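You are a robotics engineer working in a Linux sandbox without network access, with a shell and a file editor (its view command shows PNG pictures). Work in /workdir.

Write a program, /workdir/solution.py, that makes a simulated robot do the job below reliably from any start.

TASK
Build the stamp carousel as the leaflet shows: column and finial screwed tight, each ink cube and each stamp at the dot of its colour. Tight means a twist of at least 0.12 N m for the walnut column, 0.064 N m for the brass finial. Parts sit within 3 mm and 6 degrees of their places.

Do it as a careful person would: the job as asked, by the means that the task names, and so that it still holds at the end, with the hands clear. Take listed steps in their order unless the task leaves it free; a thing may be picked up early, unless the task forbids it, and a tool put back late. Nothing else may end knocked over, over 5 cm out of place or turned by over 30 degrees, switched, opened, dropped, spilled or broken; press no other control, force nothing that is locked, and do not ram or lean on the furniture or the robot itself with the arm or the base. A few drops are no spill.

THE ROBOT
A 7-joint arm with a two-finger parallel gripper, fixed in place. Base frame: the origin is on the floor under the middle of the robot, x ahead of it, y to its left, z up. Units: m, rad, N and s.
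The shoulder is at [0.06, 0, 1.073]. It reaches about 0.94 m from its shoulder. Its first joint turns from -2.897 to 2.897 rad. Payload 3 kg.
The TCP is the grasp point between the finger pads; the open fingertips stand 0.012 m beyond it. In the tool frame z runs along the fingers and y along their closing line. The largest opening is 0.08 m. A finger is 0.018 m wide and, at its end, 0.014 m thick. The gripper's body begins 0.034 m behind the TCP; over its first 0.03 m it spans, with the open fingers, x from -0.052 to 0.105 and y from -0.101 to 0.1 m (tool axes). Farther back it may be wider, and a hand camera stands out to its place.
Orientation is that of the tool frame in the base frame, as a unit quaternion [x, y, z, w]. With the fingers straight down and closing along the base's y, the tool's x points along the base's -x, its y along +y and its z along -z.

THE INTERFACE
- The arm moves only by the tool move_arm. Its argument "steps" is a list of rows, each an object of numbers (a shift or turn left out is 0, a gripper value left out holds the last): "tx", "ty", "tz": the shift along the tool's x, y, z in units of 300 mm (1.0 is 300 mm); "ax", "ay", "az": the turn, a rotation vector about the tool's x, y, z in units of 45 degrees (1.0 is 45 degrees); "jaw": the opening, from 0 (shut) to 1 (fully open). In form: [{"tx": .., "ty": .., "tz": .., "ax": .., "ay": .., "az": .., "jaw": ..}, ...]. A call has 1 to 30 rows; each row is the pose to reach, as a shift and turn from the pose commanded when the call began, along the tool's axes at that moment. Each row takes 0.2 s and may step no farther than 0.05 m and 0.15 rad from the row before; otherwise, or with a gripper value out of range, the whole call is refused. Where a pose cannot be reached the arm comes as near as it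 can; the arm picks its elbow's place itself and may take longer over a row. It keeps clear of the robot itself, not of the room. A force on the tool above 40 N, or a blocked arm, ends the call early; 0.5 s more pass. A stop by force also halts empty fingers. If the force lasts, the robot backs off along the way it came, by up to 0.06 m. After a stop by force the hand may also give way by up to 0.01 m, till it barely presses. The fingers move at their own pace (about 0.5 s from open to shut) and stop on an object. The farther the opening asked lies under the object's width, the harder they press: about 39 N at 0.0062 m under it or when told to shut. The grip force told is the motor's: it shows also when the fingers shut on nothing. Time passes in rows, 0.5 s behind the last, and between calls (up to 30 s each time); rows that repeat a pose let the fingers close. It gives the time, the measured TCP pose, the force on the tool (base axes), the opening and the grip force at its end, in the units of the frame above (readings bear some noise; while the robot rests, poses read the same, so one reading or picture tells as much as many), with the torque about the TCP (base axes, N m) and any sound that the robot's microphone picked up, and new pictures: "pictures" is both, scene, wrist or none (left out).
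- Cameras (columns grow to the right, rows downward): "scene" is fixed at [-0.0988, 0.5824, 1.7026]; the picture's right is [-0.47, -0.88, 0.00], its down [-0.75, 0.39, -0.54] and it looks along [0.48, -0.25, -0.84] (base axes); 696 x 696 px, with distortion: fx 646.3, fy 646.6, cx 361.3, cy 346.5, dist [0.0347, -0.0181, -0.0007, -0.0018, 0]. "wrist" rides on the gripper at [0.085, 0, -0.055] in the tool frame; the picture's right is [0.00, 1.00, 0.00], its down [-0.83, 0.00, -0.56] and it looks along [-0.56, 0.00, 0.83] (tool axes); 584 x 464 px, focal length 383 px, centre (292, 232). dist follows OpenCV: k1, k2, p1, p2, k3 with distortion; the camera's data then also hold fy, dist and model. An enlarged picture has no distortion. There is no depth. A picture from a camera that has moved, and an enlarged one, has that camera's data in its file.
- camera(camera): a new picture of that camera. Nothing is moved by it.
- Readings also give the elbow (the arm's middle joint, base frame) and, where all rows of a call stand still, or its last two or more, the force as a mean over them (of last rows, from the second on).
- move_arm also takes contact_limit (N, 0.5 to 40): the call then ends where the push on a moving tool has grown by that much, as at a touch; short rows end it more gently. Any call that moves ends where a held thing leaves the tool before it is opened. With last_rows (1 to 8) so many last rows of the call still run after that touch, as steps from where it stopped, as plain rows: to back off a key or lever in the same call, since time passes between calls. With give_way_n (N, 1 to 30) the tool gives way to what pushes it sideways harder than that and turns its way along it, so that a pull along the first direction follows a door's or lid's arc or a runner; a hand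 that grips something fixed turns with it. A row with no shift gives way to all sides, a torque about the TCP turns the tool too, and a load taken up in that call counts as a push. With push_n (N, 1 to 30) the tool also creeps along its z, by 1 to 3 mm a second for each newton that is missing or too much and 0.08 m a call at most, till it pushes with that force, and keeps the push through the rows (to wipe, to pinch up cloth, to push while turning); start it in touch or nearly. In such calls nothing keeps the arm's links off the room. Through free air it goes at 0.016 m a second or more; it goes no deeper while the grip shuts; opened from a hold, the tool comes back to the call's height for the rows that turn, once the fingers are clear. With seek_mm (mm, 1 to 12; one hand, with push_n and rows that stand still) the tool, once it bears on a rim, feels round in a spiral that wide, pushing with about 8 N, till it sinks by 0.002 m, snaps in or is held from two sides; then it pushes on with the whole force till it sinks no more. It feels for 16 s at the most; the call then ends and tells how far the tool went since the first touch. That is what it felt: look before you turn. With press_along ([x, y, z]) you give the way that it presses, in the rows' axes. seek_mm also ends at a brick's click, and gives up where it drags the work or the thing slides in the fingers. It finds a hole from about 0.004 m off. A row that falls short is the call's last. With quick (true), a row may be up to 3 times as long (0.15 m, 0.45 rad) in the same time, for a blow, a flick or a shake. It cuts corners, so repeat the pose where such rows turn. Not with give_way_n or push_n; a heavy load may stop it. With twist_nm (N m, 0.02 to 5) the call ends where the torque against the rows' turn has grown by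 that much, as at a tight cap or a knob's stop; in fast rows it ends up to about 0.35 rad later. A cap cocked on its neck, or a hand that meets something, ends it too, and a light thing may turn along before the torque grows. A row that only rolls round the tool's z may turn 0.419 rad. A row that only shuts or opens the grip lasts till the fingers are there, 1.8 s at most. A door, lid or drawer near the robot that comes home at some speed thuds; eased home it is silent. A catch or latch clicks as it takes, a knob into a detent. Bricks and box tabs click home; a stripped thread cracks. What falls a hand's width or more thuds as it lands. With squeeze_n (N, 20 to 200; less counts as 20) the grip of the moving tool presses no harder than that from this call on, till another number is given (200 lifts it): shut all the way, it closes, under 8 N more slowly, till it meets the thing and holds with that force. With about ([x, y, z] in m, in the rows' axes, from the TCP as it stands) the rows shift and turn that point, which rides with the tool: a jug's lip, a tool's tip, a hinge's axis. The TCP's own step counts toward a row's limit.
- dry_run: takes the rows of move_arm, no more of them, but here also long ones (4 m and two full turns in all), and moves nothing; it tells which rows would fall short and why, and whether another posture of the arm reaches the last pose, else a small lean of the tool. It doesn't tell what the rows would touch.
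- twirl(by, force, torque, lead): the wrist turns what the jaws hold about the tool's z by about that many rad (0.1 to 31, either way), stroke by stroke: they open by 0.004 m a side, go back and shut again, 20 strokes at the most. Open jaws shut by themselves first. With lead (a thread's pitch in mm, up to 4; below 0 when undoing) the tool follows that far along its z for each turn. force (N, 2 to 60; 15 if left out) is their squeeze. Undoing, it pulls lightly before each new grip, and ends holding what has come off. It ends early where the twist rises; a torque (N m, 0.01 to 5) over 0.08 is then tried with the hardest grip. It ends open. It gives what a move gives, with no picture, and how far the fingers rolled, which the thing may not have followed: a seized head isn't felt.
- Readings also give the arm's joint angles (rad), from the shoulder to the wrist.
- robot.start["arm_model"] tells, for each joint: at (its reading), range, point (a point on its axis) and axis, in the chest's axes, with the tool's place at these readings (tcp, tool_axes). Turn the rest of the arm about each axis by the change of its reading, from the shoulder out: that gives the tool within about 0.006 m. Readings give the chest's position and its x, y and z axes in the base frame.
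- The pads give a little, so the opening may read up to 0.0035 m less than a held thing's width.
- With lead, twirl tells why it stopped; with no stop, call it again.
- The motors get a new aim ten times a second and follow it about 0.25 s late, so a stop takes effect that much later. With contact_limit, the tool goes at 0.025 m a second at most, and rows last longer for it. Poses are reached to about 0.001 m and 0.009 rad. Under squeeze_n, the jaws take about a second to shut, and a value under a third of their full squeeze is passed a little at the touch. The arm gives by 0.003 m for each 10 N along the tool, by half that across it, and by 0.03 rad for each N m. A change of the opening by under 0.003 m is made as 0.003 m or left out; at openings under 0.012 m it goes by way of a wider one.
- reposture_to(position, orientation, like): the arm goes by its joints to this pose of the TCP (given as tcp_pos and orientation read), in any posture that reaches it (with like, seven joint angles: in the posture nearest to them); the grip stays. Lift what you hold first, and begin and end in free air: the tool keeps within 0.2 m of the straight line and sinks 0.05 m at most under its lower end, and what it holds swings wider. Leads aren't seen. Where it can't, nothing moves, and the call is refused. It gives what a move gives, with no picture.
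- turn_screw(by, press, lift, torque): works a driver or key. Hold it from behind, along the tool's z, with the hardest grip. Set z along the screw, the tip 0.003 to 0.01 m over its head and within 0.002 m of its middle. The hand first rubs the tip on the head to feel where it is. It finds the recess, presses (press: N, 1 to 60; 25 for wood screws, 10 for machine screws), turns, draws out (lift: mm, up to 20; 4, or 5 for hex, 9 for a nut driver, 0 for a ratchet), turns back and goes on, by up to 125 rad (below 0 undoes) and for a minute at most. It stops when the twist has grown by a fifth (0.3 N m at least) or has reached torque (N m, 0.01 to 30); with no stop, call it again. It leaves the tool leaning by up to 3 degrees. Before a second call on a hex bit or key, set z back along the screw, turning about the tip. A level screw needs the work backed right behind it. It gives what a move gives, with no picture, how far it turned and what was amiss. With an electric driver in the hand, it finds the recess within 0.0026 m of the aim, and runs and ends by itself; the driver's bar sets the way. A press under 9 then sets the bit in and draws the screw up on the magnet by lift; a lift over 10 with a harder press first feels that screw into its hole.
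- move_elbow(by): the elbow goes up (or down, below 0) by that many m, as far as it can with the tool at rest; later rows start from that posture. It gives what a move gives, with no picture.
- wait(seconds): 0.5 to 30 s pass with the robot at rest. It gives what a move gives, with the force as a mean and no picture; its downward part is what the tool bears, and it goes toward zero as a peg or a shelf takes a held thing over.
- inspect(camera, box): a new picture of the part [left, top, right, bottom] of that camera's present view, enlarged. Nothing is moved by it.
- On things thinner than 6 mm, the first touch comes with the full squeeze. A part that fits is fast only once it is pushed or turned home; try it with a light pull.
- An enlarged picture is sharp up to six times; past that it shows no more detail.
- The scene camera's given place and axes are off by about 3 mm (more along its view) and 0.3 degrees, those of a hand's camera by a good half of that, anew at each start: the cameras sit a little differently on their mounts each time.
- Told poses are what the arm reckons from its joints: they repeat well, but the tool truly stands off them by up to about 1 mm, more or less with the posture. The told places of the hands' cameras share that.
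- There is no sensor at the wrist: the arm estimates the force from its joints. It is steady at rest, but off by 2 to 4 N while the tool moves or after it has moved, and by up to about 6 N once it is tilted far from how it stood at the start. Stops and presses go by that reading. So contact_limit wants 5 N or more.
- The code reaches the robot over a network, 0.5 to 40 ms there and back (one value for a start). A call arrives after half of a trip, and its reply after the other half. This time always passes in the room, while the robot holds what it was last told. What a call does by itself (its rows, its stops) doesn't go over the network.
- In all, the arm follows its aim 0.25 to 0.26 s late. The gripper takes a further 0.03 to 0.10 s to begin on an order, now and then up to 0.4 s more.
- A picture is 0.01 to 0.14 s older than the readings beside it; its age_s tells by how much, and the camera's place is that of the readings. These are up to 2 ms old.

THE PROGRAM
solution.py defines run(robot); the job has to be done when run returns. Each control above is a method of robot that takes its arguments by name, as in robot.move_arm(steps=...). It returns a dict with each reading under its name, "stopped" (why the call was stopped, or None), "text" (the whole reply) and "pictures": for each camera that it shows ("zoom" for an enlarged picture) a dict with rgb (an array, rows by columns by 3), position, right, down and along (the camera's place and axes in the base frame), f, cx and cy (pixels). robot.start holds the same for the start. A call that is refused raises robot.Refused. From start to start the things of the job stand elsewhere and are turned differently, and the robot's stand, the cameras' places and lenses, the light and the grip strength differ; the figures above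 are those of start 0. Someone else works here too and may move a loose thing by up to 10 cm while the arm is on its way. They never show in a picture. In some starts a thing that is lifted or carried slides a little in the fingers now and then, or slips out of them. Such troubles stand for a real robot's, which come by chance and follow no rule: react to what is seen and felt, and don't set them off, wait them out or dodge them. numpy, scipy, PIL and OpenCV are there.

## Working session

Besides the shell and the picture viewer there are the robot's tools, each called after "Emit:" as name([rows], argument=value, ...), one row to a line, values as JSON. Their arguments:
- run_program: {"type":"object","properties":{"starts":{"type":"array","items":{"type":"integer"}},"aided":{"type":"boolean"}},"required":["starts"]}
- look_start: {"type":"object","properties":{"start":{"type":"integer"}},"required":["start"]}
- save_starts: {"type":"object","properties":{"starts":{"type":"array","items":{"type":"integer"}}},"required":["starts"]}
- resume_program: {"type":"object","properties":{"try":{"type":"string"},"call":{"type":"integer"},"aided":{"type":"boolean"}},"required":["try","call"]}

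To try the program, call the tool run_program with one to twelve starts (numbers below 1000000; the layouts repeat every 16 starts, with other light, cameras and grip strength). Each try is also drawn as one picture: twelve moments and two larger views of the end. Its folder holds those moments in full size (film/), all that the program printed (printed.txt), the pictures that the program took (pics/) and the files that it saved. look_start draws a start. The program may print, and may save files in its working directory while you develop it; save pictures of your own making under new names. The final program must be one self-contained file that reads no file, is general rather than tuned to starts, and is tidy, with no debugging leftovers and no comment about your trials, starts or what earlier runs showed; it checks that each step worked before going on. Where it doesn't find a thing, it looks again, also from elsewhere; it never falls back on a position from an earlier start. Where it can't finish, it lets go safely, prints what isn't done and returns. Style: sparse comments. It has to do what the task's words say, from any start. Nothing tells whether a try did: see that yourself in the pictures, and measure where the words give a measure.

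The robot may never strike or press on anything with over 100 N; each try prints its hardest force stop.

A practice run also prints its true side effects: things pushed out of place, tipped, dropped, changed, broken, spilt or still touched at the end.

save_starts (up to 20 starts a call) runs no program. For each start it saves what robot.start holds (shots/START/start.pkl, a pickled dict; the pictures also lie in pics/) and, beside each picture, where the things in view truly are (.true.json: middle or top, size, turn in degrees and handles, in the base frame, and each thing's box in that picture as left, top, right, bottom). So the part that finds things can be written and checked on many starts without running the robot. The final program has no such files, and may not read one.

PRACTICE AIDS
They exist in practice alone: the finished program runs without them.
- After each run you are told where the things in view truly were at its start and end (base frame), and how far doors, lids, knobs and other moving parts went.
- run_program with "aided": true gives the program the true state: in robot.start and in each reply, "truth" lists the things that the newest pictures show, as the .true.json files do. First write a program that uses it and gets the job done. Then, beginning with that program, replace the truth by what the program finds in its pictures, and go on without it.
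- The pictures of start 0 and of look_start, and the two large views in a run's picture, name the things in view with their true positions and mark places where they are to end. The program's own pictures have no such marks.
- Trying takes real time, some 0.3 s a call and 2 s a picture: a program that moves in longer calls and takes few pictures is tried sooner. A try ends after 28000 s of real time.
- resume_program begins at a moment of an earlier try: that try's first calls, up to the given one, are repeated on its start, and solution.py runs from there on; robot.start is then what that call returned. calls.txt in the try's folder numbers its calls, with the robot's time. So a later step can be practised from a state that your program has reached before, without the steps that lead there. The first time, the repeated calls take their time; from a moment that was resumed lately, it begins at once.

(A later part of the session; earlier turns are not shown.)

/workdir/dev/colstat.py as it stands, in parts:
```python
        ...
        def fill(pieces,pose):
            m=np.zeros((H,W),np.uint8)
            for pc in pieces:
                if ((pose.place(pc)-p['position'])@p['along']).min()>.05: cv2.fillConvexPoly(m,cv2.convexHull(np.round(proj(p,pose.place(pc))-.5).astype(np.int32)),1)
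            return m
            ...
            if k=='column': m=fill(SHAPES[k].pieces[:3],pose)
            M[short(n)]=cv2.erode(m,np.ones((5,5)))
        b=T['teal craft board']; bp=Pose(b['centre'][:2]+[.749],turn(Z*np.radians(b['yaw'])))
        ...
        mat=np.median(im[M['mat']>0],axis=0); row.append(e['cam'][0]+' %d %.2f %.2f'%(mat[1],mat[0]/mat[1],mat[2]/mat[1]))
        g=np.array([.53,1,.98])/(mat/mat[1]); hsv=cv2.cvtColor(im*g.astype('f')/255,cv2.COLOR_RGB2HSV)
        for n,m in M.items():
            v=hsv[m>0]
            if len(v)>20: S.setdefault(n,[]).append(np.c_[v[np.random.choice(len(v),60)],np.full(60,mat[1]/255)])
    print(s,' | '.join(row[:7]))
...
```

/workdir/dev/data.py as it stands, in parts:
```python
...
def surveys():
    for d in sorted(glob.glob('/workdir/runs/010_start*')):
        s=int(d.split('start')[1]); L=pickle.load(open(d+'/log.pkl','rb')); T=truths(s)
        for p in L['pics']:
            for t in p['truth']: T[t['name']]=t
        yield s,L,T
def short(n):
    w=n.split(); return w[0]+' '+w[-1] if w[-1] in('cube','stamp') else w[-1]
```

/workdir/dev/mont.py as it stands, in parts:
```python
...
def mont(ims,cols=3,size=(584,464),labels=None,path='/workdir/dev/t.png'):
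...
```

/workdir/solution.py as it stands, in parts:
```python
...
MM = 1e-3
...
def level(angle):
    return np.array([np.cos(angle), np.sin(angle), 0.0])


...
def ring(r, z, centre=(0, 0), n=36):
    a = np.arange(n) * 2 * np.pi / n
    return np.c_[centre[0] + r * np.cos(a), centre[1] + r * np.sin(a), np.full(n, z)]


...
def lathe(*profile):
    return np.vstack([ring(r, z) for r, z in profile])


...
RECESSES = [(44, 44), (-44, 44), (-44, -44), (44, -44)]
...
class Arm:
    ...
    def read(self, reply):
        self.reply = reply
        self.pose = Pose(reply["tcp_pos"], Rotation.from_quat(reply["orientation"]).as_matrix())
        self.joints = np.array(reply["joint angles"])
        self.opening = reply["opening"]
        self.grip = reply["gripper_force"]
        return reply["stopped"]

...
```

View /workdir/dev/t.png

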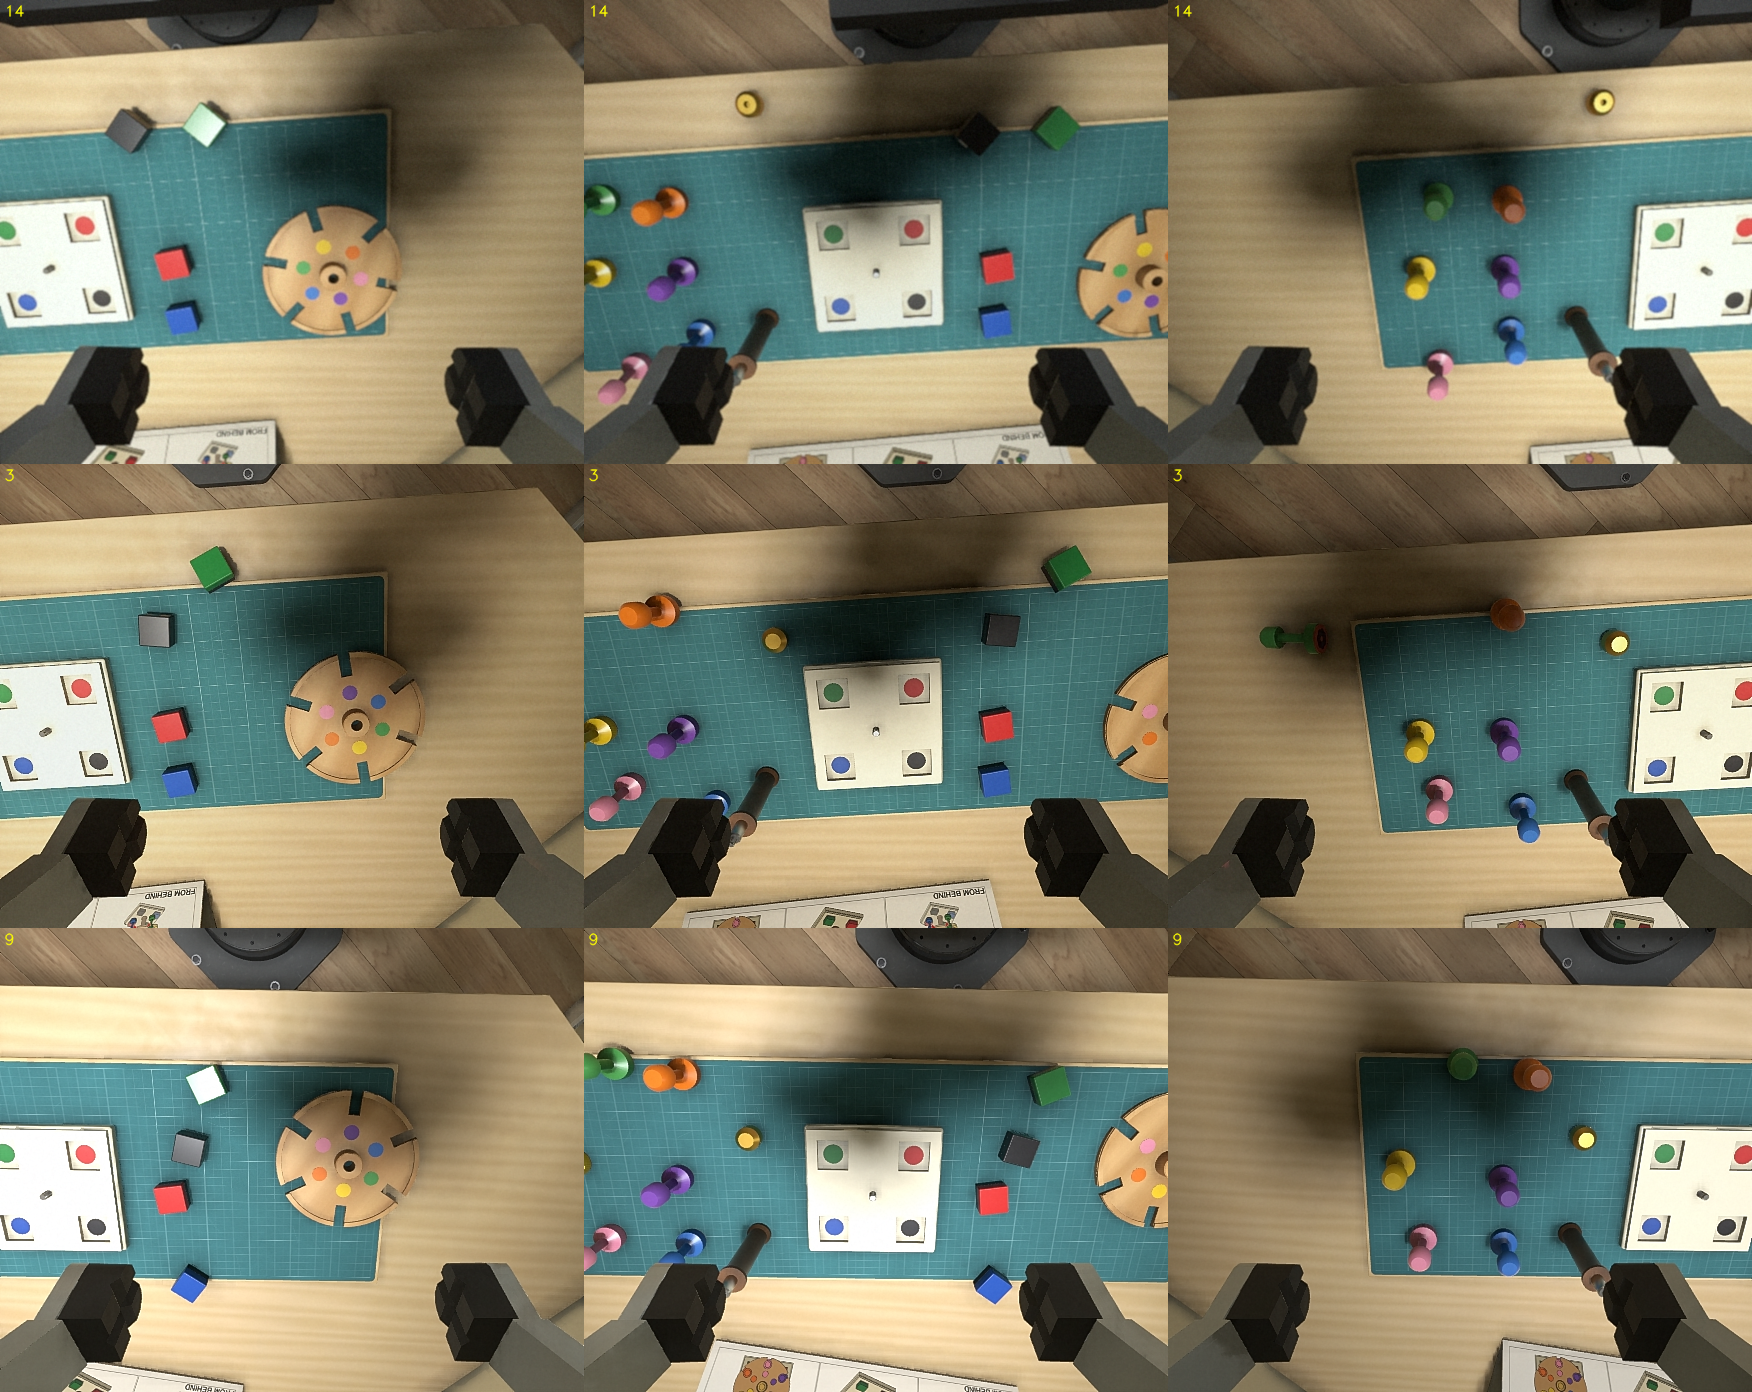

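View /workdir/dev/t2.png

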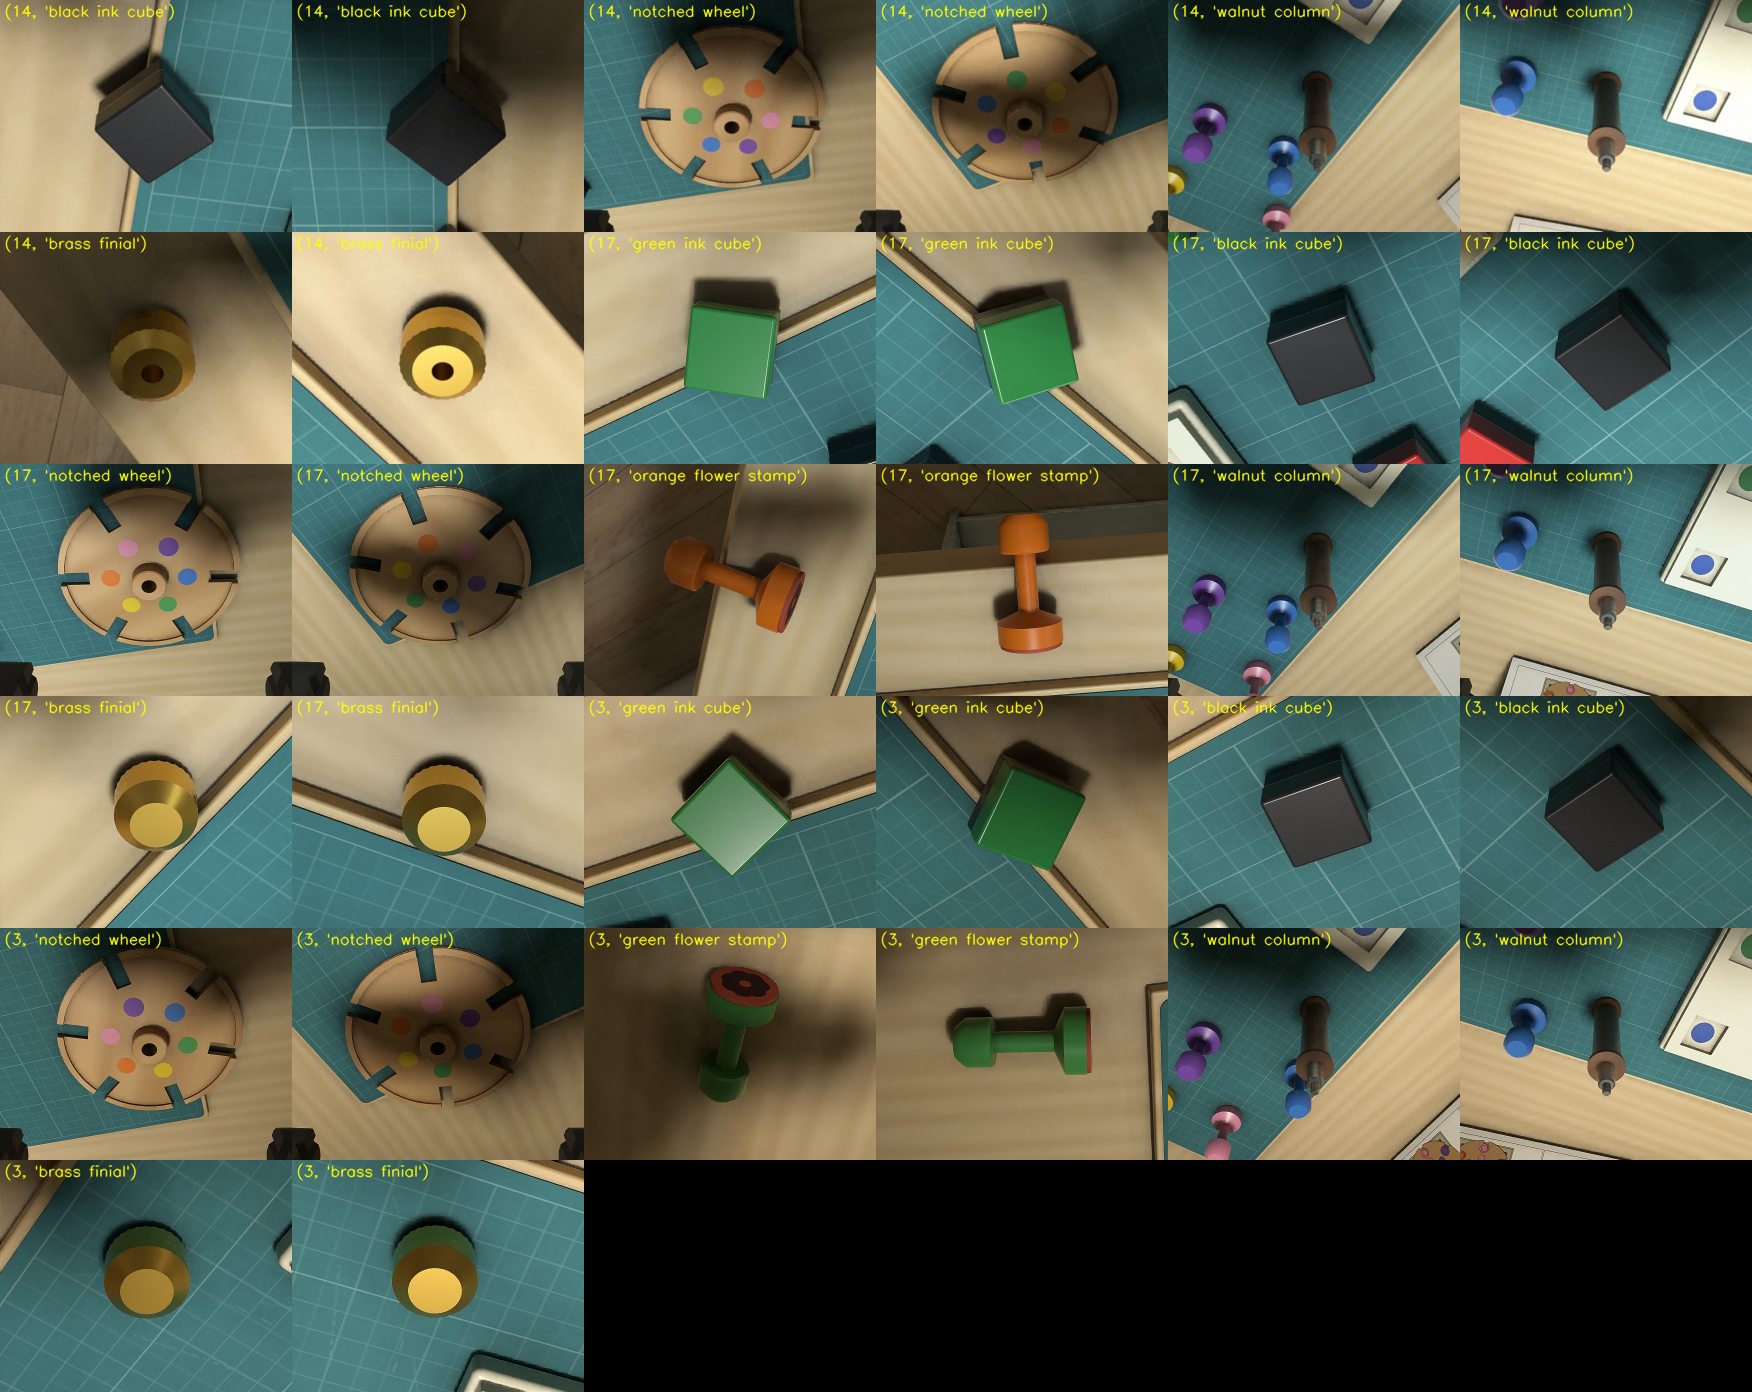

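```bash
cd /workdir; python - <<'E'
import sys; sys.path[:0]=['/workdir','/workdir/dev']
from solution import *; from data import *; from mont import *
# hue / saturation pictures of a few views under the mat white balance
ims=[]
for s,L,T in surveys():
    if s not in (14,3,29): continue
    P=[p for p in L['pics'] if p['tag']=='survey'][1:]
    for p in P[:1]+[q for q in L['pics'] if 'column' in q['tag']][:1]:
        im=cv2.GaussianBlur(p['pic']['rgb'],(0,0),.8).astype('f')
        hsv=cv2.cvtColor(im/255,cv2.COLOR_RGB2HSV); m=(abs(hsv[...,0]-180)<25)&(hsv[...,1]>.25)&(hsv[...,2]>.25)
        mat=np.median(im[m],axis=0); im=im*(np.array([.58,1,1])/(mat/mat[1])).astype('f')
        c=im/(im.max(2,keepdims=True)+4)*255
        ims.append(c)
mont(ims,2)
E
sed -i 's/g=np.array(\[.53,1,.98\])/g=np.array([.58,1,1.])/' dev/colstat.py
python - <<'E'
s=open('/workdir/dev/colstat.py').read()
s=s.replace("            M[short(n)]=","""            if k=='foot':
                for j,c in enumerate(RECESSES): M['fdot%d'%j]=fill([ring(7,12.6,c)*MM],pose)
            if k=='wheel':
                for j in range(6): M['wdot%d'%j]=fill([ring(4,5.2,34*level(j*np.pi/3))*MM],pose)
            if k=='column': M['flange']=fill([ring(12.5,95)*MM],pose)&~fill([lathe((8,95),(8,125))*MM],pose)
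            if k=='finial': M['fintop']=fill([lathe((10,16),(7,21))*MM],pose)
            if k=='stamp': M['knob '+n.split()[0]]=fill([lathe((9,58),(7,64))*MM],pose)
            M[short(n)]=""").replace("if len(v)>20","if len(v)>8")
open('/workdir/dev/colstat.py','w').write(s)
E
python dev/colstat.py | tail -34 | sort
```

```text
black cube    H [ -0.  31.  44.  74. 186.] S [0.01 0.03 0.07 0.19 0.38] V/mat [0.12 0.43 1.  ]
blue cube     H [213. 220. 221. 221. 222.] S [0.53 0.67 0.7  0.71 0.72] V/mat [1.1  1.54 1.94]
blue stamp    H [ 35. 205. 213. 215. 219.] S [0.16 0.42 0.57 0.65 0.77] V/mat [0.35 0.86 1.72]
column        H [ 27.  33.  43.  63. 159.] S [0.15 0.23 0.33 0.43 0.5 ] V/mat [0.23 0.35 1.03]
fdot0         H [220. 223. 224. 224. 226.] S [0.16 0.47 0.54 0.56 0.6 ] V/mat [0.9  1.42 1.7 ]
fdot1         H [14. 32. 41. 51. 81.] S [0.02 0.04 0.06 0.09 0.15] V/mat [0.47 0.67 1.19]
fdot2         H [ 1.  2.  2.  3. 13.] S [0.37 0.59 0.63 0.67 0.72] V/mat [0.73 1.39 1.93]
fdot3         H [106. 118. 125. 127. 128.] S [0.28 0.38 0.46 0.51 0.65] V/mat [0.26 0.97 1.41]
finial        H [ 37.  40.  42.  61. 111.] S [0.33 0.55 0.67 0.73 0.81] V/mat [0.49 0.9  2.02]
fintop        H [38. 40. 41. 44. 68.] S [0.28 0.63 0.7  0.73 0.8 ] V/mat [0.71 1.01 2.06]
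flange        H [ 25.  26.  28.  35. 134.] S [0.13 0.34 0.43 0.48 0.52] V/mat [0.41 1.   1.84]
foot          H [ 39.  44.  48.  57. 144.] S [0.04 0.12 0.16 0.24 0.41] V/mat [0.61 1.74 2.32]
green cube    H [109. 124. 128. 131. 140.] S [0.1  0.43 0.54 0.59 0.64] V/mat [0.66 1.12 1.78]
green stamp   H [ 94. 105. 115. 120. 158.] S [0.06 0.44 0.51 0.57 0.66] V/mat [0.28 0.58 1.61]
knob blue     H [ 43. 213. 214. 215. 217.] S [0.1  0.53 0.62 0.65 0.67] V/mat [1.03 1.44 1.82]
knob green    H [ 95. 106. 115. 118. 131.] S [0.06 0.42 0.49 0.53 0.61] V/mat [0.39 0.82 1.37]
knob orange   H [ 20.  24.  25.  27. 153.] S [0.21 0.68 0.82 0.88 0.92] V/mat [0.59 1.4  2.08]
knob pink     H [346. 348. 349. 361. 487.] S [0.05 0.33 0.35 0.37 0.4 ] V/mat [0.69 1.71 1.99]
knob purple   H [217. 270. 272. 273. 275.] S [0.3  0.45 0.5  0.53 0.54] V/mat [0.81 1.24 1.53]
knob yellow   H [ 46.  47.  48.  49. 115.] S [0.24 0.73 0.8  0.85 0.89] V/mat [0.89 1.54 1.9 ]
mat           H [164. 179. 180. 181. 182.] S [0.38 0.41 0.42 0.43 0.48] V/mat [0.28 1.01 1.19]
orange stamp  H [ 21.  23.  25.  26. 155.] S [0.25 0.69 0.82 0.87 0.93] V/mat [0.46 0.81 2.01]
pink stamp    H [214. 344. 348. 354. 400.] S [0.08 0.29 0.34 0.39 0.51] V/mat [0.48 1.03 1.95]
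purple stamp  H [219. 259. 270. 273. 288.] S [0.22 0.41 0.48 0.51 0.55] V/mat [0.33 0.79 1.52]
red cube      H [1. 1. 1. 2. 2.] S [0.54 0.68 0.74 0.76 0.78] V/mat [1.16 1.8  2.2 ]
wdot0         H [31. 33. 34. 35. 38.] S [0.36 0.45 0.47 0.49 0.52] V/mat [1.05 1.65 1.83]
wdot1         H [31. 33. 33. 34. 45.] S [0.36 0.47 0.49 0.51 0.63] V/mat [1.11 1.53 1.75]
wdot2         H [31. 32. 33. 34. 37.] S [0.34 0.48 0.5  0.52 0.56] V/mat [0.59 1.49 1.71]
wdot3         H [-12.  33.  34.  34.  38.] S [0.3  0.41 0.44 0.46 0.48] V/mat [0.93 1.64 1.83]
wdot4         H [29. 32. 33. 34. 37.] S [0.36 0.46 0.49 0.51 0.52] V/mat [0.99 1.53 1.71]
wdot5         H [31. 32. 33. 34. 37.] S [0.36 0.45 0.48 0.5  0.52] V/mat [1.22 1.57 1.76]
wheel         H [ 27.  33.  34.  37. 170.] S [0.24 0.4  0.46 0.49 0.6 ] V/mat [0.54 1.51 1.85]
wood          H [36. 37. 38. 39. 42.] S [0.3  0.33 0.35 0.39 0.5 ] V/mat [0.53 1.57 1.93]
yellow stamp  H [ 44.  47.  48.  50. 100.] S [0.25 0.67 0.79 0.85 0.92] V/mat [0.5  1.08 1.91]
```

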